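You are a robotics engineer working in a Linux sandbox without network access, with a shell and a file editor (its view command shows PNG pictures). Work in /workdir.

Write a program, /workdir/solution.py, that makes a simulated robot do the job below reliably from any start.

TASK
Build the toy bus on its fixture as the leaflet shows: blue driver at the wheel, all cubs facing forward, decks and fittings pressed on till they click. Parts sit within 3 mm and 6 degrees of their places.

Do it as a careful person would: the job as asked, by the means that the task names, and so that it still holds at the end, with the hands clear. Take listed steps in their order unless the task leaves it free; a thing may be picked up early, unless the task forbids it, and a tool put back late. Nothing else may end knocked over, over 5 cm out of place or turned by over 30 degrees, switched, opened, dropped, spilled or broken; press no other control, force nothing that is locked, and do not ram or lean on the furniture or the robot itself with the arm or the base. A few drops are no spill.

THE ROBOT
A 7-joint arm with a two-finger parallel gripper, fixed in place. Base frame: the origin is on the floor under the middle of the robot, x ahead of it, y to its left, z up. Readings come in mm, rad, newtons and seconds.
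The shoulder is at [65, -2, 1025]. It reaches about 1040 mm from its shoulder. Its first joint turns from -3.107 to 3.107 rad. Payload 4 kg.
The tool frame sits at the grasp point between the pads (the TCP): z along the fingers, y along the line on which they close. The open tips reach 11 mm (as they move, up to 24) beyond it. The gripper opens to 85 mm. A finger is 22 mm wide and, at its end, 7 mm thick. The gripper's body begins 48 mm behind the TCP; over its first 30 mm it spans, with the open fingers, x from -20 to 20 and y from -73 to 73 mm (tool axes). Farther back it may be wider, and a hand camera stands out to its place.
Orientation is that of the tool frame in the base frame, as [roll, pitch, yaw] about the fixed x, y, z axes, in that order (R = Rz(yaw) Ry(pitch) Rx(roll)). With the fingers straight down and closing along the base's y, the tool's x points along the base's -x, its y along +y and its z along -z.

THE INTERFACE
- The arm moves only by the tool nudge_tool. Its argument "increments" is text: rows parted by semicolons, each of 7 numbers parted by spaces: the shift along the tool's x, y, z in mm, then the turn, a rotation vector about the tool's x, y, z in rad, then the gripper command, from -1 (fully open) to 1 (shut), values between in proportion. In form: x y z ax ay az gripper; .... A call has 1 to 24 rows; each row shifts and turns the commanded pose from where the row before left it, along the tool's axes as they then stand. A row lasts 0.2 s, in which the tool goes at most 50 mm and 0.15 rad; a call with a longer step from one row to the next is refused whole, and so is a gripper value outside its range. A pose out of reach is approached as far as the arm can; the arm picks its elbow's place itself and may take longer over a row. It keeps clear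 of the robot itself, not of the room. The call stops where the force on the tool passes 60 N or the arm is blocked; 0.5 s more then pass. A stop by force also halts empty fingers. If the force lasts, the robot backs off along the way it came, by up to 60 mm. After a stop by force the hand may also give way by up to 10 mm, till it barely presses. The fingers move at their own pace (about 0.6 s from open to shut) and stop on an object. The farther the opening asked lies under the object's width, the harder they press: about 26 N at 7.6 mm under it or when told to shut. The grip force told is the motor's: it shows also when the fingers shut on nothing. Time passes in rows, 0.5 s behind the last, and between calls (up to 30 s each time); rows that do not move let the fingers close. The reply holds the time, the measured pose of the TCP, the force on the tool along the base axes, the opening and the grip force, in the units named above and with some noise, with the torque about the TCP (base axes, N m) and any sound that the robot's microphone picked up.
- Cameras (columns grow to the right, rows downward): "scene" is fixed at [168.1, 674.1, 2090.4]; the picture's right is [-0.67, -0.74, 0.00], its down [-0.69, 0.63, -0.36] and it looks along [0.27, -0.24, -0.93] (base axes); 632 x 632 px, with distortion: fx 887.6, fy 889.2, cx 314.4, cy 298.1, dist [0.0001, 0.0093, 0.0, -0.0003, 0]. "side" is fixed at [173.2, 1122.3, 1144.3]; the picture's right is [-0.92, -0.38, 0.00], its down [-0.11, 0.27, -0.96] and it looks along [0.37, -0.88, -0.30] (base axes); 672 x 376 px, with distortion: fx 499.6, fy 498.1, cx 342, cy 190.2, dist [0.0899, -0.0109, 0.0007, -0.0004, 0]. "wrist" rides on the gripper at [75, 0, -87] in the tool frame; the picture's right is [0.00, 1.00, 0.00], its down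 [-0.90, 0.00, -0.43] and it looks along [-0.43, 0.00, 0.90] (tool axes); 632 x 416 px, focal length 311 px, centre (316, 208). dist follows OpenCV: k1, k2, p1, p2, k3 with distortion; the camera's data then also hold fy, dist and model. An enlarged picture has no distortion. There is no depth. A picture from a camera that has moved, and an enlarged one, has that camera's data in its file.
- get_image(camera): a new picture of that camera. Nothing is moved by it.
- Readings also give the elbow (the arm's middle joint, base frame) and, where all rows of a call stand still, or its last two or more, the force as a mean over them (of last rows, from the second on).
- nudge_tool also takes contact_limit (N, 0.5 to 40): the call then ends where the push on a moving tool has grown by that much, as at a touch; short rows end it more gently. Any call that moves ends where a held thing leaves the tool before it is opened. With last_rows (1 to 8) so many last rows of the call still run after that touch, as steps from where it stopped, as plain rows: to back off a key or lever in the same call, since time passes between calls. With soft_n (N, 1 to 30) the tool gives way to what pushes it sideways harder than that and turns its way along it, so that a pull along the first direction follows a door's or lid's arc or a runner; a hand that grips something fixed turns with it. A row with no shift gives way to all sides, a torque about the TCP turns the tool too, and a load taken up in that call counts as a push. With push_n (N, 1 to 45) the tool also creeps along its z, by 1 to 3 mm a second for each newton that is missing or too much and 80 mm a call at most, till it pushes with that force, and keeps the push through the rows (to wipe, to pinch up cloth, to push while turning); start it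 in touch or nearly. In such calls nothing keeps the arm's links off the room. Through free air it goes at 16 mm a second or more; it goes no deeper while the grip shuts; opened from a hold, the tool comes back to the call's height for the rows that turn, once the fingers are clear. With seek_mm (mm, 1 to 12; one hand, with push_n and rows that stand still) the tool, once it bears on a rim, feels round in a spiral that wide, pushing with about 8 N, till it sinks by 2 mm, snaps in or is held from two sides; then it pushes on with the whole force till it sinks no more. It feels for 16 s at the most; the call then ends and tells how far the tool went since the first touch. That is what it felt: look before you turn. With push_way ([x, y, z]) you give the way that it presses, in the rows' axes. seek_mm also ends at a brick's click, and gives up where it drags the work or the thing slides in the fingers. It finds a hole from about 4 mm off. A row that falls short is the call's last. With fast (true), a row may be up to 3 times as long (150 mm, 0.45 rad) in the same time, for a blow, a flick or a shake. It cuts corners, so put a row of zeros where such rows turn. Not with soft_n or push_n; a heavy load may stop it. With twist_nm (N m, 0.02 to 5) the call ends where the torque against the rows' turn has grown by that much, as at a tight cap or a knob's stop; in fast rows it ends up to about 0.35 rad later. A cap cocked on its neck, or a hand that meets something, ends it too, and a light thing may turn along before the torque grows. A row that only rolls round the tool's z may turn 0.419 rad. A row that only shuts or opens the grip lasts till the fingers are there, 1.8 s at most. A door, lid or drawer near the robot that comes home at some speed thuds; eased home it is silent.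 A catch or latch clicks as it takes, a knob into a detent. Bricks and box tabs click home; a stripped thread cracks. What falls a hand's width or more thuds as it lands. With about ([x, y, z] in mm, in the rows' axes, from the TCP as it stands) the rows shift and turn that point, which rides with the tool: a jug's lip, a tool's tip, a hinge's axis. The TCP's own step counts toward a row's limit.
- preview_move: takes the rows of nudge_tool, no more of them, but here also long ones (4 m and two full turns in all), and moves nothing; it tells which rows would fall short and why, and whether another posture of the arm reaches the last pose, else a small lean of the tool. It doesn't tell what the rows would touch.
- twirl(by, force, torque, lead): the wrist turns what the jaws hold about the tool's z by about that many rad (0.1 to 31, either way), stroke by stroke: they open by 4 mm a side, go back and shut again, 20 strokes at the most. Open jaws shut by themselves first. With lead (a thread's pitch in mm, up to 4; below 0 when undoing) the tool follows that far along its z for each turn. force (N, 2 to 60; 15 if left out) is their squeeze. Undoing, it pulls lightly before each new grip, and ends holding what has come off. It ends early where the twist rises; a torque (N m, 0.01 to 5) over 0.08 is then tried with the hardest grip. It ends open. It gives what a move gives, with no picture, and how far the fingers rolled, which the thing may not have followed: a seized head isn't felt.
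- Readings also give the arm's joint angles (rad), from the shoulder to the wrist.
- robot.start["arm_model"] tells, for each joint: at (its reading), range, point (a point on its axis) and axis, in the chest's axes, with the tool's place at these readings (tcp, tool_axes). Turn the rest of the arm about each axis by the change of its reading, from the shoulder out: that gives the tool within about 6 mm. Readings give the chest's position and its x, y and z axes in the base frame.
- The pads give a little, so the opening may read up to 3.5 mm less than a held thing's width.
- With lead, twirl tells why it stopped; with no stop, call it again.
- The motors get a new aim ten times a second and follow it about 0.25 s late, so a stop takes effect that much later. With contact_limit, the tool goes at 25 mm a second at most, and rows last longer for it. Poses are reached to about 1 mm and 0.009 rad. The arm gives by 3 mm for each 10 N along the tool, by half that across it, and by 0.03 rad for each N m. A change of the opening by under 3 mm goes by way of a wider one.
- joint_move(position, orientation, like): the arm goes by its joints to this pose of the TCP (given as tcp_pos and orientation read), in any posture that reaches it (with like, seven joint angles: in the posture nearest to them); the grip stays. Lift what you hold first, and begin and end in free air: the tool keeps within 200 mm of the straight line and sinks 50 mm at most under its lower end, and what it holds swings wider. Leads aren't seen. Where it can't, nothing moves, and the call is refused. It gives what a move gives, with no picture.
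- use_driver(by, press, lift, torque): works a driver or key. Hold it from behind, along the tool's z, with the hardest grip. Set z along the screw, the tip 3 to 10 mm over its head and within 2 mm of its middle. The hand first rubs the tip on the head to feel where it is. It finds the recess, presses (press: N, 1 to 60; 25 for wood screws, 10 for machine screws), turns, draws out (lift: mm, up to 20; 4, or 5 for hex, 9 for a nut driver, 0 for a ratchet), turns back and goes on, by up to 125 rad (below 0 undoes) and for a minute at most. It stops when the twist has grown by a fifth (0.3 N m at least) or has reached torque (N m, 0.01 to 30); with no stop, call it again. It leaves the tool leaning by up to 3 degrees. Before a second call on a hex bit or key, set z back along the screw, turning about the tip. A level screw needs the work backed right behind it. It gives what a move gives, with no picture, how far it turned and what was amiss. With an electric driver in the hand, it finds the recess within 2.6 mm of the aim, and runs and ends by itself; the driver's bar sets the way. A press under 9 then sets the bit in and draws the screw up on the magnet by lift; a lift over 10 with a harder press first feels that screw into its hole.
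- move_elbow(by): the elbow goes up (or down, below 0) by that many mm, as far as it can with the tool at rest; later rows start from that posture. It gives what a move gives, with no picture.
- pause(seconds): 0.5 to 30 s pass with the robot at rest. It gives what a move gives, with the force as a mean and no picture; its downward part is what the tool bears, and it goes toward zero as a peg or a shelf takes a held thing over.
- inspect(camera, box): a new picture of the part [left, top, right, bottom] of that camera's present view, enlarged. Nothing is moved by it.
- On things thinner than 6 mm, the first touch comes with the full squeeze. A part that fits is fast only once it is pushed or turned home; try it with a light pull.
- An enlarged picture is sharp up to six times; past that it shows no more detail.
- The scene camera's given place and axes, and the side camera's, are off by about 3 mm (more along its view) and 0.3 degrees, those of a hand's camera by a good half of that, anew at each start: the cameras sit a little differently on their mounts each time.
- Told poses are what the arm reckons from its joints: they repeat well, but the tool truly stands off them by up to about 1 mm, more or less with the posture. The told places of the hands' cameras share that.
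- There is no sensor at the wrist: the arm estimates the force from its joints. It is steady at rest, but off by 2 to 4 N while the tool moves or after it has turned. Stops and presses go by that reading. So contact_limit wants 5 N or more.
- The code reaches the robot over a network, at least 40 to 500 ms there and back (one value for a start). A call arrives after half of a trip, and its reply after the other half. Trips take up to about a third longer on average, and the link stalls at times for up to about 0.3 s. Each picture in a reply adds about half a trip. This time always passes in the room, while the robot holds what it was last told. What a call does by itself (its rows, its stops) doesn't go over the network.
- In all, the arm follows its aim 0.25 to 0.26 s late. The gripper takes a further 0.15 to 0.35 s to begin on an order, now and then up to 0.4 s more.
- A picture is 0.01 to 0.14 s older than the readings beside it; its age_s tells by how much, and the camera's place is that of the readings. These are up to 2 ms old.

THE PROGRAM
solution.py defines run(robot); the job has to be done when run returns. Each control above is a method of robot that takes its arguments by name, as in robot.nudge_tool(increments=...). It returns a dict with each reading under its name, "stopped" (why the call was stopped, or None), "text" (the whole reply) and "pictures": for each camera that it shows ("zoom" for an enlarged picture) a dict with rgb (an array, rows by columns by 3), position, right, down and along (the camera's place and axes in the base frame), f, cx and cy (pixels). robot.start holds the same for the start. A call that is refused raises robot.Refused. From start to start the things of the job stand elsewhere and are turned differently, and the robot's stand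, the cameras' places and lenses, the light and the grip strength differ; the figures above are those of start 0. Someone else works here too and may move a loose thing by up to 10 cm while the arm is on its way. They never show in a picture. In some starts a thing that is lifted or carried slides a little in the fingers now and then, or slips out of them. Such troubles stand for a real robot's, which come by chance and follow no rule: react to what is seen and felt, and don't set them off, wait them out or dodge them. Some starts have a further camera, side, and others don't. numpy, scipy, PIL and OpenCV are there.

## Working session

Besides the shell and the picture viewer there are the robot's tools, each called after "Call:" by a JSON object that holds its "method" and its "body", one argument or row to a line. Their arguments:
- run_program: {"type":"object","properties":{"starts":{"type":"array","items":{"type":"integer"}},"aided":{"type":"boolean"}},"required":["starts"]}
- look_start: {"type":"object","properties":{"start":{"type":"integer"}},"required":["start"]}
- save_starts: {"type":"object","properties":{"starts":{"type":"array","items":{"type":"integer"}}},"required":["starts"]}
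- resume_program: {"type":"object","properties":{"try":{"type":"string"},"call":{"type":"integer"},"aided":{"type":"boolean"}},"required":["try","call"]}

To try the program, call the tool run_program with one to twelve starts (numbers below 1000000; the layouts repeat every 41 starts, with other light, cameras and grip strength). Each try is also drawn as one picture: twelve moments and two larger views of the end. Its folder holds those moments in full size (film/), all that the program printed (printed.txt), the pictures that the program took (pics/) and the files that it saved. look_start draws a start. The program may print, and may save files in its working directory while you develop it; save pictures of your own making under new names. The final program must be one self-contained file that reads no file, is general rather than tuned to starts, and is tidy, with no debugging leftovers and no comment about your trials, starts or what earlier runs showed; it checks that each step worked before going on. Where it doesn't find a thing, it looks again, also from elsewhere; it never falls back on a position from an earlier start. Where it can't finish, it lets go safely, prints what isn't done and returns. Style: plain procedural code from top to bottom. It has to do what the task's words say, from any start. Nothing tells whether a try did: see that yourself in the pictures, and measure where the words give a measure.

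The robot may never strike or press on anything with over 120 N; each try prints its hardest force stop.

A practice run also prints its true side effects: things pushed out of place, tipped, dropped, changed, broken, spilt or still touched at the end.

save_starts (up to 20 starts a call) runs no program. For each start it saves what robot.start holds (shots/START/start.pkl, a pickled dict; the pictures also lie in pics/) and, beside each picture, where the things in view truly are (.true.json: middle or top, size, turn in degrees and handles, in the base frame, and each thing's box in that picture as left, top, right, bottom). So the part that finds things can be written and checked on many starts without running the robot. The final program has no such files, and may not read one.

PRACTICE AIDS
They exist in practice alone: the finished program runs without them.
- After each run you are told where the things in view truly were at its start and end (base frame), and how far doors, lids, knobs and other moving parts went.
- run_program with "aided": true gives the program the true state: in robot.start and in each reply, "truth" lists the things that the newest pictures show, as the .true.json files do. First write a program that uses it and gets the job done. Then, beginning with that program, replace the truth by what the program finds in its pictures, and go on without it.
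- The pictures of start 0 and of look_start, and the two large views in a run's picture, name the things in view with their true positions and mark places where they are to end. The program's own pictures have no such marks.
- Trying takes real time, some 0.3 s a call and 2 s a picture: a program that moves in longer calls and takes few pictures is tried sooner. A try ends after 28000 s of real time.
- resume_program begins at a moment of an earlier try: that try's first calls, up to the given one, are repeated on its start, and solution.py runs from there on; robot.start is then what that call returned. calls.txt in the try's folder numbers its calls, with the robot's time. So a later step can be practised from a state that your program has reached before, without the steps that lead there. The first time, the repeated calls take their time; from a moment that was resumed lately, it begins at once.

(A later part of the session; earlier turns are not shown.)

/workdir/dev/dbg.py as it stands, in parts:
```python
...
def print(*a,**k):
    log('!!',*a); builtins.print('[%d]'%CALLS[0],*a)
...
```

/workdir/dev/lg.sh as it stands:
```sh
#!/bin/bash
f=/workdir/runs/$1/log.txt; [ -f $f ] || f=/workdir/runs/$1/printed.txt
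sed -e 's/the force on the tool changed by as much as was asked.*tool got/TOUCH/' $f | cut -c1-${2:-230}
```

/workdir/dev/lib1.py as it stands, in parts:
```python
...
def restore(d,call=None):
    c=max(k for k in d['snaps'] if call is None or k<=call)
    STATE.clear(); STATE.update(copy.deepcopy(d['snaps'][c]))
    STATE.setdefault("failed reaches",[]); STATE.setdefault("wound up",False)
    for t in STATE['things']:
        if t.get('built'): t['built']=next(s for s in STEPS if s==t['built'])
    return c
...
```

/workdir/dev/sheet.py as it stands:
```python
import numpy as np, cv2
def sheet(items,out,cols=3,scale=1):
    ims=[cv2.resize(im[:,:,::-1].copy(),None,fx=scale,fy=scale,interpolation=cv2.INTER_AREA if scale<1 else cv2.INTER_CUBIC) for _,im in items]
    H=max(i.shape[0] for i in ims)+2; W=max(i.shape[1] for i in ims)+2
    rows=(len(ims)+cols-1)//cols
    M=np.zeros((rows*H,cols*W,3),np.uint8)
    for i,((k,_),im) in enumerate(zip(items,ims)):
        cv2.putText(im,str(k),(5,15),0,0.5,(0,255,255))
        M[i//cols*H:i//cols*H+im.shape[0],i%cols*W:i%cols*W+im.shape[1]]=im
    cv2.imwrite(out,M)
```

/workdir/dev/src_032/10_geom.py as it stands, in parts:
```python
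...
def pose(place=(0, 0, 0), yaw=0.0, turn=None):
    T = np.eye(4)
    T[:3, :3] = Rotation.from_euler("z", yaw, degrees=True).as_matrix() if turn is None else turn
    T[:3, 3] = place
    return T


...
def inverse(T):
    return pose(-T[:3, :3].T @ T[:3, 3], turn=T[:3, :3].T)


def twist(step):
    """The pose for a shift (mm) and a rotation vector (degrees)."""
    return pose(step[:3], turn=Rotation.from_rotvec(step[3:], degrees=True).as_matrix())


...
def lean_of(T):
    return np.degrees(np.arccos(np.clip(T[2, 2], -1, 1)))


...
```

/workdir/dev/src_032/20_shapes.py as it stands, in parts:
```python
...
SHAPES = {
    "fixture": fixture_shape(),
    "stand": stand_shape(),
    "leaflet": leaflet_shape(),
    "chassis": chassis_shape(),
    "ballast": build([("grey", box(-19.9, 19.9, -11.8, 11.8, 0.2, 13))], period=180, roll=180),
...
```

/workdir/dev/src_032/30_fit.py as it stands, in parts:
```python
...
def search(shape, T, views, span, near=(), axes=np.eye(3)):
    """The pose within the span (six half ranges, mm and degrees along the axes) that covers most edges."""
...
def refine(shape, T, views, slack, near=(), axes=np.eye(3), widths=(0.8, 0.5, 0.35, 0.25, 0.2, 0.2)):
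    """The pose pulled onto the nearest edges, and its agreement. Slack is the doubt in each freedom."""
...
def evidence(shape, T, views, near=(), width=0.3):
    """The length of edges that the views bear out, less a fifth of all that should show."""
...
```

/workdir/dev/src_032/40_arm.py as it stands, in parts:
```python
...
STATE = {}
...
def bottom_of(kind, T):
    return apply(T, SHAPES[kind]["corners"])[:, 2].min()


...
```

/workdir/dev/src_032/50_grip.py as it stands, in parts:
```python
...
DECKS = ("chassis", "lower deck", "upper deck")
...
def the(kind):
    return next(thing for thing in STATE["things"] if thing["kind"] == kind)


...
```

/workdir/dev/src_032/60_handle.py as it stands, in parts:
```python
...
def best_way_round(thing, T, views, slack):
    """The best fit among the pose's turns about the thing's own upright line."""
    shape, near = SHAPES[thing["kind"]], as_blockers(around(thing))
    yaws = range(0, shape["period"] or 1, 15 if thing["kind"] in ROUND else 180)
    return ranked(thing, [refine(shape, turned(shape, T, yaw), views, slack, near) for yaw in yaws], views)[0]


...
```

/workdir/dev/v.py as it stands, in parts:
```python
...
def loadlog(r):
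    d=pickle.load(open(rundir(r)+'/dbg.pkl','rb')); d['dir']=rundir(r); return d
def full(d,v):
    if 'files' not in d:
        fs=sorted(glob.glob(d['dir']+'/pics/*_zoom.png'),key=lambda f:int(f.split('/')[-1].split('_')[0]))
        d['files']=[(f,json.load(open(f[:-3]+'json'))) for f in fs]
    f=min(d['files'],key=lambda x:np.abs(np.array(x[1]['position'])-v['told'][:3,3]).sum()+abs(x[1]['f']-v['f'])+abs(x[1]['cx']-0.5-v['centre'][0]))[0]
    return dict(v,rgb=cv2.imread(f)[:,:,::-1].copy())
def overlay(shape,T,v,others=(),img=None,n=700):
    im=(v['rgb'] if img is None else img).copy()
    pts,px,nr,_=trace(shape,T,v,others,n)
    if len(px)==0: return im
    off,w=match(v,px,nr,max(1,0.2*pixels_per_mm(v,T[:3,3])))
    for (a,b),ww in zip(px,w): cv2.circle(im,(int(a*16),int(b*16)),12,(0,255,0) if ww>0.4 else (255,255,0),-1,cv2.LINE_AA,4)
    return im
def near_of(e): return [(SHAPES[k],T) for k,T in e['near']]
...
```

```bash
cd /workdir && cat dev/p0.py; cat > dev/t1.py <<'E'
exec(open('/workdir/dev/lib1.py').read())
d=loadlog('032_start128')
es=[e for e in d['log'] if e['who'].startswith('FREE')][:2]
it=[]
for e in es:
    for v in e['views']:
        f=full(d,v)
        it.append(('raw',f['rgb'])); it.append(('%d'%v['call'],overlay(SHAPES[e['kind']],e['T'],f,near_of(e))))
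sheet(it,'/workdir/dev/m1.png',2,1.0)
E
python3 dev/t1.py
```

```text
import sys,time,pickle,glob,json
for f in sorted(glob.glob('/workdir/src/*.py')): exec(open(f).read())
np.set_printoptions(precision=2,suppress=True,linewidth=160)
sys.path.insert(0,'/workdir/dev')
from sheet import sheet
```

View /workdir/dev/m1.png

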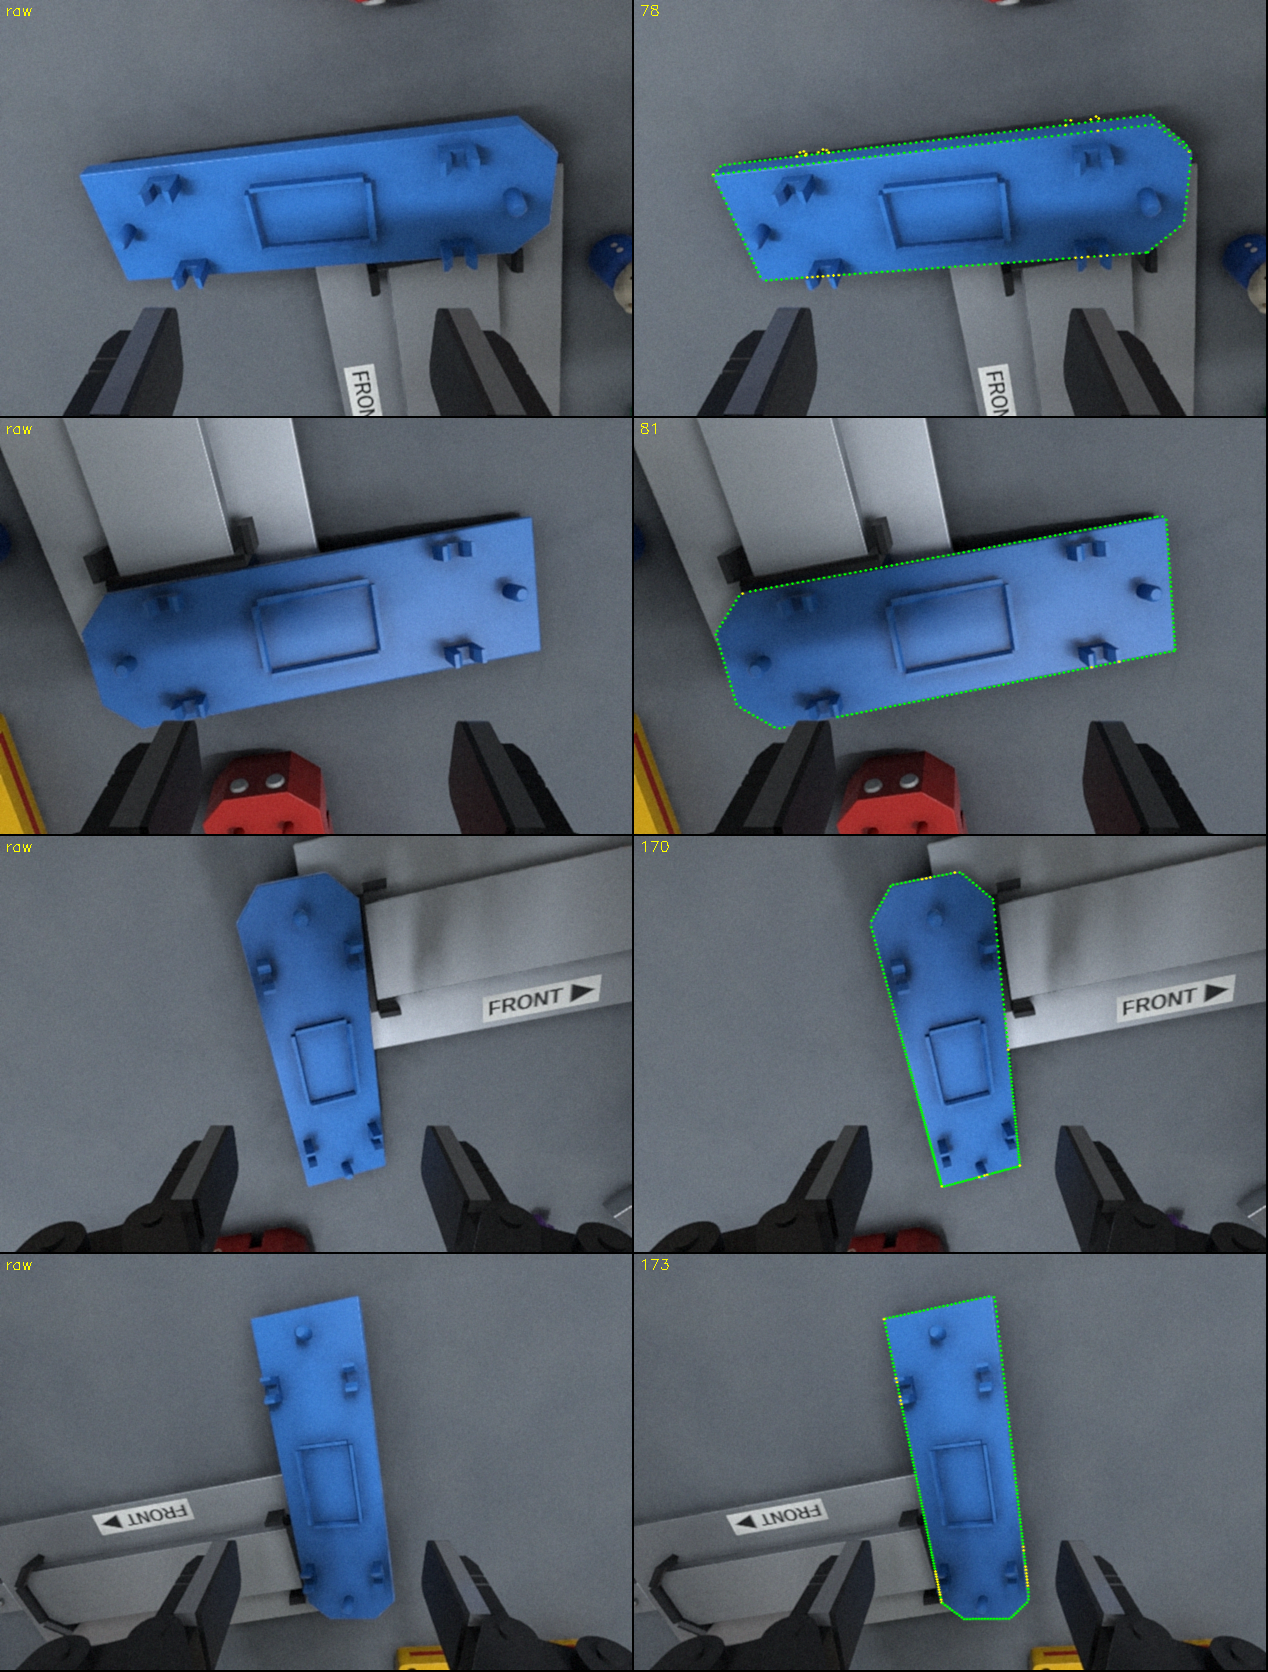

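```bash
cd /workdir && cat > dev/t1.py <<'E'
exec(open('/workdir/dev/lib1.py').read())
d=loadlog('032_start128')
es=[e for e in d['log'] if e['who'].startswith('FREE')]
for e in es:
    restore(d,e['views'][0]['call'])
    views=[full(d,v) for v in e['views']]
    th=the('chassis'); shape=SHAPES['chassis']; near=near_of(e)
    T=e['T']; print('ev',evidence(shape,T,views,near),lean_of(T))
    for c in (shape['middle'],shape['solids'][0].mean(0)):
        F=T@pose(c)@twist([0,0,0,180,0,0])@pose(-c)
        R,a=best_way_round(th,F,views,(3,3,3,6,6,6))
        print('  ',c,evidence(shape,R,views,near),a,lean_of(R),bottom_of('chassis',R)-STATE['table'])
for k,s in SHAPES.items(): print(k,s['middle'],s['solids'][0].mean(0),s['skin'].mean(0))
E
python3 dev/t1.py
for s in 123 131; do echo == $s; dev/lg.sh 032_start$s | grep -v move_elbow | sed -n "/STEP 15/,/STEP 16/p"; done; echo == 132;  dev/lg.sh 032_start132 | grep -v move_elbow | sed -n "/STEP 5 /,/STEP 6/p"
```

```text
ev 625.4835871734604 167.50522958883968
   [ 0.   0.  10.7] -89.01229661908972 0.16785525378092286 13.440003507977288 -11.743870248333906
   [24.33  0.    4.2 ] 1074.3929336092529 0.6286502172350766 12.449940635490266 0.528550216392432
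ev 513.9996142335348 167.48956788375892
   [ 0.   0.  10.7] -25.75416914874897 0.1908223263093387 11.165623448042341 -7.986593208408635
   [24.33  0.    4.2 ] 887.0006271970698 0.5818305708946442 13.059563367874068 0.7824503017340021
ev 520.7533535165252 167.37746488625436
   [ 0.   0.  10.7] -19.722133029536455 0.1892635295246468 10.431758931846487 -9.481366108036923
   [24.33  0.    4.2 ] 904.0227442821662 0.5821491148786896 12.95652951614024 0.7422777962448208
ev 520.1612628900984 167.3332555480568
   [ 0.   0.  10.7] -20.090972546477776 0.18908812764941704 10.395454226028406 -9.578514090371755
   [24.33  0.    4.2 ] 916.94650507866 0.5871649479075527 13.125531006257427 0.6376103852960568
ev 524.2364911625882 167.46725155308846
   [ 0.   0.  10.7] -51.55074178284312 0.17772984354110496 12.62759324429131 -10.252315420698551
   [24.33  0.    4.2 ] 906.3199888259392 0.5834233933564843 13.074769250485575 0.8460537740593281
ev 499.17972302238945 168.67201151649357
   [ 0.   0.  10.7] 40.59367105612972 0.20575938856825599 8.973338031299516 -8.174418383548073
   [24.33  0.    4.2 ] 899.856540995617 0.5785536952620303 12.868476943958544 0.7490976870680015
fixture [ 0.    0.   10.45] [0. 0. 3.] [-0.53 -0.38  5.38]
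stand [0.  0.  3.2] [0.  0.  1.5] [-0.08 -0.19  2.08]
leaflet [ 74.88   0.   131.7 ] [ 74.88   0.   131.7 ] [ 77.31   0.02 134.59]
chassis [ 0.   0.  10.7] [24.33  0.    4.2 ] [-1.51 -0.12  5.21]
ballast [0.  0.  6.6] [0.  0.  6.6] [-0.02 -0.09  6.6 ]
wheel set [ 0.  0. 20.] [-0.  0. 20.] [-0.02 -0.   20.01]
lower deck [ 0.    0.   19.25] [24.33  0.   15.15] [-0.26 -0.05 15.73]
steering wheel [0.  0.  7.6] [-0.  -0.   1.7] [0.01 0.   9.05]
cub [ 0.65  0.   21.37] [-0.   -0.   13.43] [ 0.26  0.   20.76]
bonnet [ 0.    0.   11.25] [1.1  0.   7.55] [-1.39  0.    7.92]
flower [0.   0.51 7.81] [-0.   0.   5.4] [ 0.03 -0.08  8.83]
pillar [ 0.    0.   25.05] [-0.    0.    6.57] [ 0.02  0.01 22.16]
upper deck [0.  0.  8.2] [-0.  -0.   8.2] [-0.05  0.17  8.24]
windscreen [ 0.    0.   15.35] [0.  0.  5.6] [-0.04 -0.01 13.85]
== 123
STEP 15 ('upper deck', None, 'lower deck', (-16, 0, 72)) call 531 t=1088 cpu 101
 check_bus call 531
  fit[538] check_fit lower deck a=0.62 d= [ 0.05  0.86 -1.4   2.28  2.02  0.13]
  fit[544] check_bus cub a=0.60 d= [-0.27 -0.2   1.09  0.66  0.21  0.39]
  fit[544] check_bus cub a=0.73 d= [-0.4  -0.09  1.81  0.02 -0.5   0.5 ]
  fit[544] check_bus cub a=0.60 d= [ 0.38  0.22  0.38  2.37 -0.07 -1.56]
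  fit[550] look_over upper deck a=0.73 d= [-0.71 -0.28  0.06 -0.    0.   -0.04]
  RAKE upper deck [708.48 529.97 739.81] 60 [690.16  33.6  768.27  30.04  21.02 -36.36] [686.87  33.44 768.61  30.2   12.07 -20.74] 19
  raked to [671.77 455.89 739.81]
  fit[563] look_over upper deck a=0.84 d= [ 2.49  3.43  0.58 -0.   -0.    0.14]
  pick upper deck [674.26 459.32 739.81] yaw -26.2 lean 0 tilt 36 w 52.0 64.0 room 5.9 to [549.4  255.5  836.21] lean 0 
  fit[571] reach_for upper deck a=0.46 d= [ 2.33 -0.72  0.   -0.   -0.   -0.15]
  fit[576] in_hand upper deck a=0.54 d= [ 1.27 -0.08 -0.68  0.    0.08  0.  ]
  held w=51.9 f=43.0
  fit[579] in_hand upper deck a=0.66 d= [ 1.01  0.05 -1.22  0.   -0.08 -0.  ]
  kept 0.75
    [583]  stopped in row 11: TOUCH tcp [550.  267.6 869.2] w 51.9 
  pressed 9: off [0.64 0.31 7.8 ] F [ 0.1  0.2 -0.6]
  fit[585] in_hand upper deck a=0.59 d= [ 0.73 -0.06 -0.91  0.   -0.02  0.  ]
  kept 0.76
    [588]  stopped in row 12: TOUCH tcp [549.2 267.5 869.3] w 51.9 
  pressed 9: off [-0.16  0.21  7.9 ] F [ 0.2  1.4 -1.6]
!! Setback: the upper deck doesn't go into its place
RECOVER call 589 holding True 51.9
    [591]  stopped in row 18: TOUCH tcp [417.4 353.5 765.3] w 51.9 
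  pressed 6: off [-0.07 -0.63 -0.1 ] F [ 0.8 -1.5 -0.7]
 check_bus call 593
  fit[599] check_fit lower deck a=0.58 d= [ 0.6  -0.32  0.07 -0.56 -0.05 -0.11]
  fit[605] check_bus cub a=0.61 d= [-0.13 -0.21  1.18  0.32  0.26  0.04]
  fit[605] check_bus cub a=0.63 d= [ 0.08 -0.23  0.72 -0.27 -0.26  0.64]
  fit[605] check_bus cub a=0.62 d= [0.44 0.14 0.82 1.89 0.34 0.63]
  fit[612] look_over upper deck a=0.71 d= [-0.31  1.87  0.51  0.    0.    0.44]
  pick upper deck [417.16 344.2  740.21] yaw -89.6 lean 0 tilt 0 w 52.0 64.0 room 5.9 to [549.72 255.24 836.21] lean 0 
  fit[619] reach_for upper deck a=0.72 d= [ 0.17 -0.47  0.   -0.   -0.    0.07]
  fit[624] in_hand upper deck a=0.70 d= [ 0.46  0.11  0.29 -0.   -0.52  0.  ]
  held w=51.9 f=42.7
  fit[627] in_hand upper deck a=0.64 d= [ 0.08 -0.03  0.04 -0.   -0.08 -0.  ]
  kept 0.88
    [631]  heard: snap | stopped in row 16: TOUCH tcp [550.2 254.6 859.9] w 51.9 
  pressed 9: off [ 0.48 -0.41  0.3 ] F [0.8 1.3 1.9]
  fit[638] check_fit upper deck a=0.72 d= [ 0.17 -0.22  0.16  0.16 -0.02 -0.23]
STEP 16 ('windscreen', None, 'upper deck', (47.3, 0, 7.8)) call 638 t=1309 cpu 116
== 131
STEP 15 ('upper deck', None, 'lower deck', (-16, 0, 72)) call 545 t=1122 cpu 131
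 check_bus call 545
  fit[551] check_fit lower deck a=0.54 d= [0.18 0.56 0.51 0.35 0.2  0.09]
  fit[557] check_bus cub a=0.62 d= [-0.18 -0.41  1.21  0.32  0.25 -0.05]
  fit[557] check_bus cub a=0.74 d= [-0.89  0.11  2.55  0.1  -0.35  0.83]
  fit[557] check_bus cub a=0.62 d= [-0.26 -0.    0.59  1.66  0.11 -0.86]
  fit[563] look_over upper deck a=0.77 d= [-0.67 -1.33  1.47 -0.   -0.   -0.1 ]
  RAKE upper deck [689.71 529.49 740.2 ] 60 [687.34  44.07 769.01 -21.33 -13.1  -33.53] [688.8   44.02 768.64 -21.29  -6.53 -16.77] 19
  raked to [610.97 496.5  740.2 ]
  fit[574] look_over upper deck a=0.88 d= [ 1.54  0.81  1.31 -0.   -0.    0.59]
  pick upper deck [612.51 497.31 740.2 ] yaw 113.3 lean 0 tilt 36 w 52.0 64.0 room 5.9 to [551.06 257.31 836.6 ] lean 0 
  fit[583] reach_for upper deck a=0.47 d= [-1.06  2.72  0.    0.    0.    0.27]
  fit[588] in_hand upper deck a=0.57 d= [ 1.22 -0.05 -1.24  0.   -0.09  0.  ]
  held w=52.0 f=30.3
  fit[592] in_hand upper deck a=0.62 d= [ 0.66  0.04 -0.79  0.   -0.02  0.  ]
  kept 0.73
    [594]  stopped in row 11: TOUCH tcp [551.1 266.6 868.7] w 52.0 
  pressed 9: off [ 0.14 -0.51  7.4 ] F [-1.4  1.3  0.7]
  fit[596] in_hand upper deck a=0.65 d= [ 0.84  0.18 -1.03  0.    0.01 -0.  ]
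  kept 0.73
    [598]  stopped in row 10: TOUCH tcp [551.  267.5 869. ] w 52.0 
  pressed 9: off [0.04 0.39 7.7 ] F [-0.4 -1.2  2.5]
!! Setback: the upper deck doesn't go into its place
RECOVER call 599 holding True 52.0
    [601]  stopped in row 19: TOUCH tcp [468.3 459.8 765.1] w 52.0 
  pressed 6: off [-0.31  0.73 -0.2 ] F [-1.   1.2  1.1]
 check_bus call 603
  fit[608] check_fit lower deck a=0.54 d= [ 0.12 -0.99  1.37 -0.2   1.35  0.15]
  fit[615] check_bus cub a=0.64 d= [-0.12 -0.21  1.77  0.67  0.55  0.42]
  fit[615] check_bus cub a=0.65 d= [-0.37 -0.13  1.31 -0.24  0.12  0.4 ]
  fit[615] check_bus cub a=0.63 d= [-0.26  0.02  1.22  1.56  0.5  -0.37]
  fit[622] look_over upper deck a=0.71 d= [-2.76  0.97  0.84  0.   -0.   -0.29]
  pick upper deck [475.65 460.04 740.6 ] yaw -0.3 lean 0 tilt 0 w 52.0 64.0 room 5.9 to [550.87 256.78 836.6 ] lean 0 
  fit[631] reach_for upper deck a=0.77 d= [-0.51 -0.05  0.   -0.   -0.    0.05]
  fit[636] in_hand upper deck a=0.78 d= [ 0.08 -0.06  0.05 -0.    0.35  0.  ]
  held w=52.0 f=29.9
  fit[639] in_hand upper deck a=0.72 d= [ 0.08  0.08  0.24 -0.   -0.5   0.  ]
  kept 0.80
    [641]  heard: snap | stopped in row 17: TOUCH tcp [550.4 257.  860.7] w 52.0 
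  pressed 9: off [-0.47  0.18  0.  ] F [-1.1 -0.6 -0.1]
  fit[650] check_fit upper deck a=0.76 d= [0.41 0.02 0.66 0.14 0.31 0.13]
STEP 16 ('windscreen', None, 'upper deck', (47.3, 0, 7.8)) call 650 t=1352 cpu 145
== 132
STEP 5 ('steering wheel', None, 'lower deck', (41, 0, 30)) call 200 t=349 cpu 27
  fit[206] look_over steering wheel a=0.67 d= [ 0.3   1.03  0.38 -0.   -0.    1.9 ]
  pick steering wheel [431.48 373.55 741.66] yaw 34.4 lean 0 tilt 12 w 19.0 31.0 room 5.9 to [499.58 299.56 795.66] lean 0 
  fit[213] reach_for steering wheel a=0.79 d= [-0.5  -0.23 -0.   -0.    0.   -0.08]
  fit[218] in_hand steering wheel a=0.79 d= [-0.25 -0.08  0.87 -0.   -1.55  0.  ]
  held w=18.8 f=29.7
  fit[221] in_hand steering wheel a=0.68 d= [-0.09 -0.59 -2.1  -0.76 -5.12 26.72]
  kept 0.11
  SLID [ 2.14 -0.09 -1.88 -0.76 -5.12 26.72]
    [224]  stopped in row 12: TOUCH tcp [495.6 296.2 832.9] w 18.8 
  pressed 9: off [0.68 0.47 7.2 ] F [0.3 1.5 1.7]
  fit[226] in_hand steering wheel a=0.78 d= [-0.77 -0.11  1.27  0.    0.29 -0.  ]
  kept 0.83
    [230]  stopped in row 11: TOUCH tcp [495.  296.9 832.8] w 18.8 
  pressed 9: off [0.08 1.17 7.1 ] F [-1.6  0.2  0.7]
!! Setback: the steering wheel doesn't go into its place
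RECOVER call 231 holding True 18.8
    [233]  stopped in row 16: TOUCH tcp [382.5 308.5 772.3] w 18.8 
  pressed 6: off [-0.05 -0.92  0.6 ] F [-0.8  0.8  0.7]
 check_bus call 235
  fit[241] check_fit lower deck a=0.53 d= [-0.22 -0.58  1.3  -0.23  0.44  0.08]
  fit[253] look_over steering wheel a=0.72 d= [ 1.57 -1.89  0.29 -0.   -0.    0.11]
  pick steering wheel [390.08 308.51 741.66] yaw 0.1 lean 0 tilt 0 w 19.0 31.0 room 6.1 to [499.43 299.23 795.66] lean 0 
  fit[261] reach_for steering wheel a=0.83 d= [ 0.18 -0.58 -0.    0.   -0.    0.06]
  fit[266] in_hand steering wheel a=0.75 d= [-0.06 -0.13  1.2   0.    0.31 -0.  ]
  held w=18.8 f=29.7
  fit[269] in_hand steering wheel a=0.81 d= [ 0.11  0.04 -0.36  0.   -0.22 -0.  ]
  kept 0.70
    [273]  heard: snap | stopped in row 18: TOUCH tcp [498.8 299.2 829.3] w 18.8 
  pressed 9: off [ 0.09 -0.03  0.2 ] F [-0.1  0.8 -0.5]
  fit[280] check_fit steering wheel a=0.82 d= [-0.02 -0.13  0.88 -0.12 -0.5   0.68]
STEP 6 ('cub', 'green', 'lower deck', (-52, 0, 18)) call 280 t=492 cpu 39
```

```bash
cd /workdir && cat > dev/t2.py <<'E'
exec(open('/workdir/dev/lib1.py').read())
it=[]
for r,c in (('032_start123',571),('032_start131',583)):
    d=loadlog(r)
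    for e in d['log']:
        if e['kind']=='upper deck' and e['views'][0]['call'] in (c,c+5):
            f=full(d,e['views'][0]); s=SHAPES[e['kind']]
            it.append(('before '+e['who'],overlay(s,e['T0'],f,near_of(e)))); it.append(('after',overlay(s,e['T'],f,near_of(e))))
sheet(it,'/workdir/dev/m1.png',2,1.0)
E
python3 dev/t2.py
```

```text
(no output)
```

View /workdir/dev/m1.png

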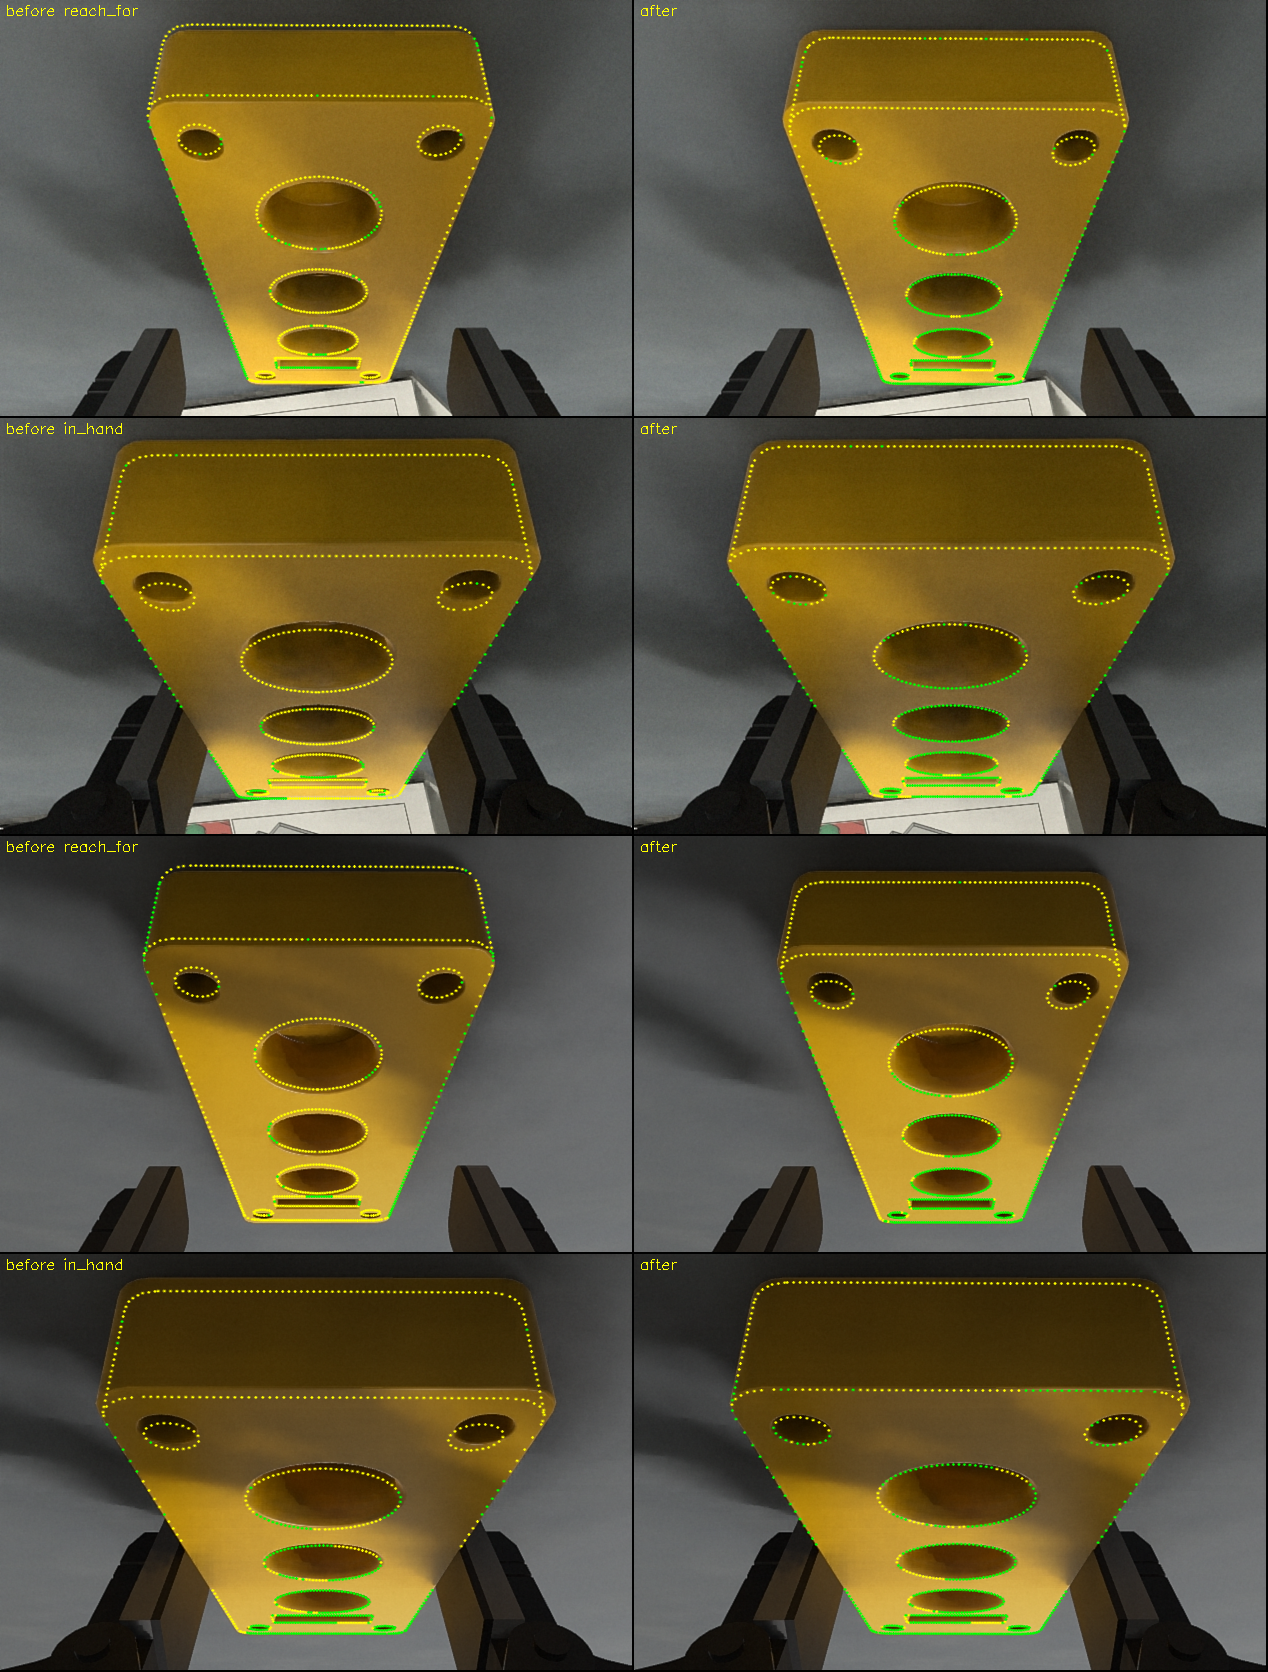

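```bash
cd /workdir && cat > dev/t3.py <<'E'
exec(open('/workdir/dev/lib1.py').read())
import os
for r in sorted(glob.glob('/workdir/runs/032_*')+glob.glob('/workdir/runs/029_*')):
    d=loadlog(os.path.basename(r))
    L=d['log']
    for i,e in enumerate(L):
        if e['who']=='reach_for' and e['kind'] in DECKS and lean_of(e['T0'])<4:
            f=full(d,e['views'][0]); s=SHAPES[e['kind']]; near=near_of(e)
            T=search(s,e['T0'],[f],(4,4,2,0,0,0),near); T,a=refine(s,T,[f],(2,2,2,0,0,0.5),near)
            h=L[i+1] if L[i+1]['who']=='in_hand' else None
            out=''
            if h:
                g=full(d,h['views'][0]); Th=search(s,h['T0'],[g],(3,3,2,0,0,0),near); Th,ah=refine(s,Th,[g],(2,2,2,0.5,0.5,0.5),near)
                out='hand a %.2f: vs old %s vs new %s'%(ah,(inverse(e['T'])@Th)[:3,3],(inverse(T)@Th)[:3,3])
            print(r[-8:],e['kind'][:5],'tilt %2.0f'%(180-lean_of(f['tool'])),'a %.2f->%.2f'%(e['a'],a),'new-old',(inverse(e['T'])@T)[:3,3],out)
E
python3 dev/t3.py
```

```text
start103 chass tilt  1 a 0.59->0.70 new-old [-0.07 -0.05  1.16] hand a 0.70: vs old [-0.2   0.82  1.45] vs new [-0.13  0.86  0.29]
start103 lower tilt  1 a 0.63->0.68 new-old [0.03 0.02 0.85] hand a 0.70: vs old [ 0.69 -0.61  1.06] vs new [ 0.66 -0.62  0.21]
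start103 upper tilt  1 a 0.70->0.75 new-old [ 0.84 -0.02  0.8 ] hand a 0.79: vs old [ 0.33 -0.68  1.06] vs new [-0.51 -0.66  0.26]
start104 chass tilt  1 a 0.67->0.70 new-old [0.09 0.01 0.5 ] hand a 0.69: vs old [0.06 0.44 0.81] vs new [-0.03  0.43  0.31]
start104 lower tilt  1 a 0.67->0.72 new-old [-0.01 -0.    0.58] hand a 0.70: vs old [ 0.45 -1.    1.35] vs new [ 0.46 -1.    0.77]
start104 upper tilt 12 a 0.61->0.86 new-old [-0.4   0.    0.87] hand a 0.83: vs old [-0.43  1.08  0.79] vs new [-0.03  1.08 -0.08]
start105 chass tilt 24 a 0.63->0.70 new-old [ 0.06 -0.02  1.18] hand a 0.73: vs old [-0.23  0.49  1.08] vs new [-0.29  0.51 -0.1 ]
start105 lower tilt 24 a 0.67->0.72 new-old [0.15 0.1  1.19] hand a 0.69: vs old [-0.1  -0.17  0.92] vs new [-0.24 -0.27 -0.27]
start105 upper tilt 32 a 0.67->0.80 new-old [-0.11 -0.09  1.11] hand a 0.81: vs old [0.24 1.1  1.34] vs new [0.36 1.19 0.22]
start105 upper tilt  1 a 0.62->0.67 new-old [ 0.47 -0.01  0.63] hand a 0.74: vs old [ 0.48 -0.13  1.05] vs new [ 0.01 -0.12  0.41]
start106 chass tilt  1 a 0.56->0.66 new-old [0.25 0.05 1.  ] hand a 0.67: vs old [ 0.09 -0.2   1.13] vs new [-0.16 -0.25  0.12]
start106 lower tilt  1 a 0.58->0.62 new-old [0.06 0.01 1.08] hand a 0.67: vs old [ 0.43 -0.41  1.3 ] vs new [ 0.36 -0.42  0.22]
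start106 upper tilt  1 a 0.68->0.76 new-old [1.03 0.03 1.03] hand a 0.76: vs old [ 0.84 -0.86  1.09] vs new [-0.19 -0.89  0.06]
start107 chass tilt  1 a 0.63->0.71 new-old [-0.18 -0.02  0.93] hand a 0.71: vs old [-0.1   0.15  0.79] vs new [ 0.08  0.17 -0.14]
start107 lower tilt  1 a 0.65->0.66 new-old [0.01 0.01 0.21] hand a 0.68: vs old [ 0.13 -0.12  1.17] vs new [ 0.11 -0.13  0.96]
start107 upper tilt 12 a 0.59->0.83 new-old [-1.04  0.02  1.03] hand a 0.81: vs old [-1.11 -0.15  0.74] vs new [-0.08 -0.17 -0.29]
start108 chass tilt 12 a 0.60->0.71 new-old [0.14 0.02 1.06] hand a 0.70: vs old [-0.05  0.01  1.39] vs new [-0.18 -0.01  0.33]
start108 lower tilt 12 a 0.64->0.69 new-old [0.16 0.08 1.24] hand a 0.69: vs old [0.1  0.45 0.5 ] vs new [-0.06  0.36 -0.74]
start108 upper tilt 24 a 0.06->0.06 new-old [ 0.4  -0.13  1.16] 
start108 upper tilt 24 a 0.60->0.83 new-old [-0.   -0.12  1.23] hand a 0.82: vs old [ 0.21 -0.46  1.51] vs new [ 0.21 -0.34  0.27]
start108 upper tilt  1 a 0.70->0.72 new-old [ 0.15 -0.03  0.34] hand a 0.74: vs old [ 0.19 -0.14  0.39] vs new [ 0.04 -0.11  0.06]
start109 chass tilt  1 a 0.50->0.64 new-old [0.2  0.09 1.49] hand a 0.66: vs old [-0.04 -0.52  1.57] vs new [-0.24 -0.61  0.08]
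start109 lower tilt  1 a 0.55->0.63 new-old [-0.06  0.07  0.96] hand a 0.66: vs old [ 0.33 -0.49  1.68] vs new [ 0.39 -0.56  0.72]
start109 upper tilt 12 a 0.68->0.80 new-old [-0.11  0.05  0.91] hand a 0.78: vs old [0.04 0.06 0.93] vs new [0.15 0.   0.02]
start110 chass tilt  1 a 0.61->0.71 new-old [-0.12 -0.02  1.02] hand a 0.65: vs old [-0.07 -0.1   1.27] vs new [ 0.05 -0.09  0.24]
start110 lower tilt  1 a 0.60->0.67 new-old [0.03 0.06 1.03] hand a 0.68: vs old [0.3  1.31 1.55] vs new [0.26 1.25 0.52]
start110 upper tilt  1 a 0.52->0.69 new-old [0.64 0.22 1.75] hand a 0.72: vs old [0.33 0.18 1.18] vs new [-0.31 -0.03 -0.57]
_start96 chass tilt  1 a 0.64->0.72 new-old [0.1  0.03 0.91] hand a 0.68: vs old [0.17 0.43 0.98] vs new [0.07 0.4  0.06]
_start96 lower tilt  1 a 0.78->0.81 new-old [0.26 0.02 0.51] hand a 0.74: vs old [-0.63  0.72  0.65] vs new [-0.89  0.7   0.13]
_start96 upper tilt 56 a 0.77->0.85 new-old [-0.23 -0.03  0.63] hand a 0.86: vs old [ 0.01 -0.06  0.54] vs new [ 0.23 -0.04 -0.09]
_start96 upper tilt 12 a 0.70->0.86 new-old [ 0.05 -0.03  1.03] hand a 0.85: vs old [-0.25  0.39  1.23] vs new [-0.3   0.42  0.21]
_start97 chass tilt  1 a 0.61->0.72 new-old [-0.16 -0.04  1.  ] hand a 0.73: vs old [-0.1   0.65  1.13] vs new [0.07 0.69 0.12]
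_start97 lower tilt 12 a 0.71->0.75 new-old [0.03 0.02 0.66] hand a 0.72: vs old [ 0.23 -0.09  0.56] vs new [ 0.2 -0.1 -0.1]
_start97 upper tilt 36 a 0.82->0.89 new-old [-0.2  -0.01  0.82] hand a 0.89: vs old [0.08 1.02 0.79] vs new [ 0.29  1.03 -0.03]
_start98 chass tilt 24 a 0.56->0.66 new-old [-0.37 -0.04  0.77] hand a 0.61: vs old [-0.3  -0.52  0.85] vs new [ 0.07 -0.48  0.08]
_start98 chass tilt  1 a 0.65->0.69 new-old [-0.08 -0.03  0.49] hand a 0.70: vs old [ 0.11 -0.89  0.69] vs new [ 0.19 -0.86  0.2 ]
_start98 chass tilt  1 a 0.66->0.69 new-old [-0.08 -0.01  0.45] hand a 0.68: vs old [0.08 0.54 0.73] vs new [0.16 0.55 0.29]
_start98 lower tilt 48 a 0.79->0.79 new-old [ 0.02  0.01 -0.06] hand a 0.77: vs old [0.31 0.35 0.13] vs new [0.29 0.34 0.19]
_start98 lower tilt  1 a 0.61->0.65 new-old [0.56 0.11 1.04] hand a 0.69: vs old [0.64 0.64 0.98] vs new [ 0.09  0.52 -0.06]
_start98 upper tilt 40 a 0.73->0.83 new-old [0.13 0.04 0.9 ] hand a 0.81: vs old [-0.3   0.42  0.77] vs new [-0.42  0.39 -0.13]
_start98 upper tilt  1 a 0.78->0.84 new-old [-0.16 -0.    0.49] hand a 0.85: vs old [-0.07 -0.55  0.33] vs new [ 0.09 -0.55 -0.16]
_start99 chass tilt  1 a 0.62->0.68 new-old [-0.25 -0.05  0.85] hand a 0.68: vs old [-0.14  0.07  1.28] vs new [0.11 0.12 0.43]
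_start99 lower tilt  1 a 0.59->0.62 new-old [-0.02 -0.    0.61] hand a 0.65: vs old [ 0.45 -0.14  1.07] vs new [ 0.47 -0.14  0.47]
_start99 upper tilt  1 a 0.60->0.65 new-old [-0.76 -0.03  0.72] hand a 0.59: vs old [ 0.04 -0.41  1.01] vs new [ 0.79 -0.38  0.29]
start123 chass tilt  1 a 0.66->0.74 new-old [0.22 0.   0.81] hand a 0.66: vs old [ 0.14 -0.14  1.19] vs new [-0.08 -0.14  0.38]
start123 lower tilt 12 a 0.71->0.73 new-old [0.09 0.04 0.81] hand a 0.72: vs old [0.17 1.08 0.37] vs new [ 0.07  1.04 -0.45]
start123 upper tilt 36 a 0.46->0.80 new-old [-2.2  -0.11  0.94] hand a 0.77: vs old [-2.55 -0.11  1.  ] vs new [-0.35  0.    0.06]
start123 upper tilt  1 a 0.72->0.73 new-old [-0.08  0.01  0.24] hand a 0.72: vs old [-0.15  0.12  0.08] vs new [-0.07  0.12 -0.16]
start124 chass tilt  1 a 0.60->0.73 new-old [0.39 0.05 1.32] hand a 0.69: vs old [ 0.14 -0.22  1.33] vs new [-0.24 -0.27  0.01]
start124 lower tilt  1 a 0.59->0.65 new-old [-0.05  0.02  0.83] hand a 0.66: vs old [ 0.37 -0.23  1.36] vs new [ 0.41 -0.25  0.52]
start124 upper tilt  1 a 0.63->0.70 new-old [-0.93 -0.08  0.77] hand a 0.71: vs old [-0.58 -0.04  1.19] vs new [0.35 0.04 0.42]
start125 chass tilt  1 a 0.62->0.66 new-old [-0.07 -0.02  0.62] hand a 0.70: vs old [ 0.18 -0.06  0.97] vs new [ 0.26 -0.03  0.35]
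start125 lower tilt  1 a 0.68->0.68 new-old [-0.03  0.01  0.49] hand a 0.68: vs old [ 0.5  -0.19  1.16] vs new [ 0.53 -0.2   0.68]
start125 upper tilt 24 a 0.78->0.81 new-old [-0.22 -0.01  0.27] hand a 0.81: vs old [-0.71  0.15  0.6 ] vs new [-0.49  0.16  0.33]
start126 chass tilt  1 a 0.69->0.74 new-old [-0.12 -0.01  0.67] hand a 0.72: vs old [-0.16  1.31  0.91] vs new [-0.05  1.32  0.24]
start126 lower tilt  1 a 0.70->0.70 new-old [-0.01 -0.01  0.3 ] hand a 0.71: vs old [ 0.33 -0.12  0.89] vs new [ 0.35 -0.11  0.58]
start126 upper tilt 12 a 0.74->0.85 new-old [-0.08 -0.01  0.74] hand a 0.85: vs old [0.05 0.54 0.66] vs new [ 0.12  0.55 -0.08]
start127 chass tilt  1 a 0.69->0.74 new-old [0.13 0.   0.7 ] hand a 0.72: vs old [ 0.08 -0.5   1.09] vs new [-0.05 -0.5   0.38]
start127 lower tilt 36 a 0.83->0.83 new-old [0.06 0.01 0.32] hand a 0.84: vs old [ 0.13 -0.78 -0.15] vs new [ 0.07 -0.79 -0.47]
start127 upper tilt 40 a 0.76->0.87 new-old [0.11 0.03 0.89] hand a 0.87: vs old [0.32 0.34 0.85] vs new [ 0.21  0.31 -0.04]
start127 upper tilt  1 a 0.73->0.77 new-old [-0.22  0.01  0.46] hand a 0.77: vs old [-0.19  0.28  0.24] vs new [ 0.03  0.27 -0.22]
start127 upper tilt  1 a 0.63->0.78 new-old [-0.39  0.05  0.93] hand a 0.76: vs old [-0.53 -0.43  0.81] vs new [-0.14 -0.48 -0.12]
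start128 chass tilt  1 a 0.56->0.63 new-old [0.1  0.06 0.86] hand a 0.62: vs old [-0.06  0.38  0.88] vs new [-0.16  0.33  0.01]
start128 lower tilt 24 a 0.67->0.69 new-old [0.26 0.12 1.28] hand a 0.70: vs old [-0.31  0.58  0.14] vs new [-0.56  0.46 -1.15]
start129 chass tilt  1 a 0.65->0.69 new-old [0.18 0.   0.71] hand a 0.63: vs old [-0.04 -0.23  0.67] vs new [-0.22 -0.23 -0.04]
start129 lower tilt 12 a 0.66->0.67 new-old [0.1  0.07 0.83] hand a 0.69: vs old [ 0.39 -0.8   0.69] vs new [ 0.29 -0.86 -0.14]
start129 upper tilt 40 a 0.65->0.75 new-old [-0.01 -0.03  0.86] hand a 0.74: vs old [ 0.03 -0.66  0.66] vs new [ 0.04 -0.63 -0.2 ]
start129 upper tilt  1 a 0.76->0.76 new-old [-0.11 -0.    0.23] hand a 0.76: vs old [-0.12 -0.19  0.04] vs new [-0.01 -0.19 -0.2 ]
start130 chass tilt  1 a 0.59->0.70 new-old [0.11 0.05 1.1 ] hand a 0.69: vs old [-0.13 -0.81  1.29] vs new [-0.24 -0.87  0.19]
start130 lower tilt  1 a 0.62->0.69 new-old [-0.08  0.05  0.79] hand a 0.70: vs old [ 0.39 -1.24  1.28] vs new [ 0.47 -1.29  0.49]
start130 upper tilt  1 a 0.69->0.78 new-old [-0.81  0.06  0.88] hand a 0.75: vs old [-0.8   0.57  1.4 ] vs new [0.01 0.51 0.52]
start131 chass tilt  1 a 0.59->0.73 new-old [0.11 0.06 1.28] hand a 0.70: vs old [-0.05 -0.56  1.5 ] vs new [-0.16 -0.62  0.22]
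start131 lower tilt  1 a 0.61->0.69 new-old [-0.06 -0.01  0.89] hand a 0.69: vs old [0.42 0.44 1.42] vs new [0.47 0.45 0.53]
start131 upper tilt 36 a 0.47->0.81 new-old [-2.7   0.03  0.97] hand a 0.76: vs old [-3.06 -0.09  1.33] vs new [-0.36 -0.13  0.36]
start131 upper tilt  1 a 0.77->0.82 new-old [ 0.77 -0.    0.6 ] hand a 0.79: vs old [0.78 0.7  0.96] vs new [0.01 0.7  0.36]
start132 chass tilt  1 a 0.60->0.64 new-old [-0.07 -0.02  0.66] hand a 0.66: vs old [0.04 0.06 0.92] vs new [0.12 0.08 0.26]
start132 lower tilt 12 a 0.59->0.67 new-old [0.22 0.13 1.65] hand a 0.66: vs old [ 0.44 -0.05  0.58] vs new [ 0.21 -0.18 -1.08]
start132 upper tilt 24 a 0.60->0.74 new-old [-0.06  0.2   1.31] hand a 0.74: vs old [-0.04  0.63  1.86] vs new [0.02 0.43 0.54]
start133 chass tilt  1 a 0.57->0.66 new-old [0.12 0.03 0.99] hand a 0.65: vs old [0.29 0.32 1.05] vs new [0.17 0.29 0.06]
start133 lower tilt  1 a 0.60->0.61 new-old [0.01 0.   0.66] hand a 0.64: vs old [ 0.   -0.23  1.05] vs new [-0.01 -0.23  0.39]
start133 upper tilt  1 a 0.61->0.71 new-old [ 0.22 -0.1   0.8 ] hand a 0.71: vs old [-0.02 -0.7   1.24] vs new [-0.24 -0.59  0.43]
start134 chass tilt  1 a 0.55->0.66 new-old [0.09 0.06 1.07] hand a 0.66: vs old [-0.01  0.65  0.89] vs new [-0.1   0.59 -0.17]
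start134 lower tilt  1 a 0.60->0.66 new-old [-0.01  0.05  0.74] hand a 0.66: vs old [0.19 0.41 1.1 ] vs new [0.2  0.36 0.35]
start134 upper tilt 40 a 0.73->0.80 new-old [-0.12  0.01  0.63] hand a 0.79: vs old [-0.19  0.15  0.83] vs new [-0.08  0.15  0.2 ]
start134 upper tilt  1 a 0.72->0.80 new-old [0.89 0.   0.73] hand a 0.79: vs old [1.02 0.49 0.16] vs new [ 0.12  0.49 -0.58]
start134 upper tilt  1 a 0.77->0.79 new-old [0.13 0.01 0.32] hand a 0.79: vs old [ 0.08 -0.14  0.4 ] vs new [-0.05 -0.15  0.08]
```

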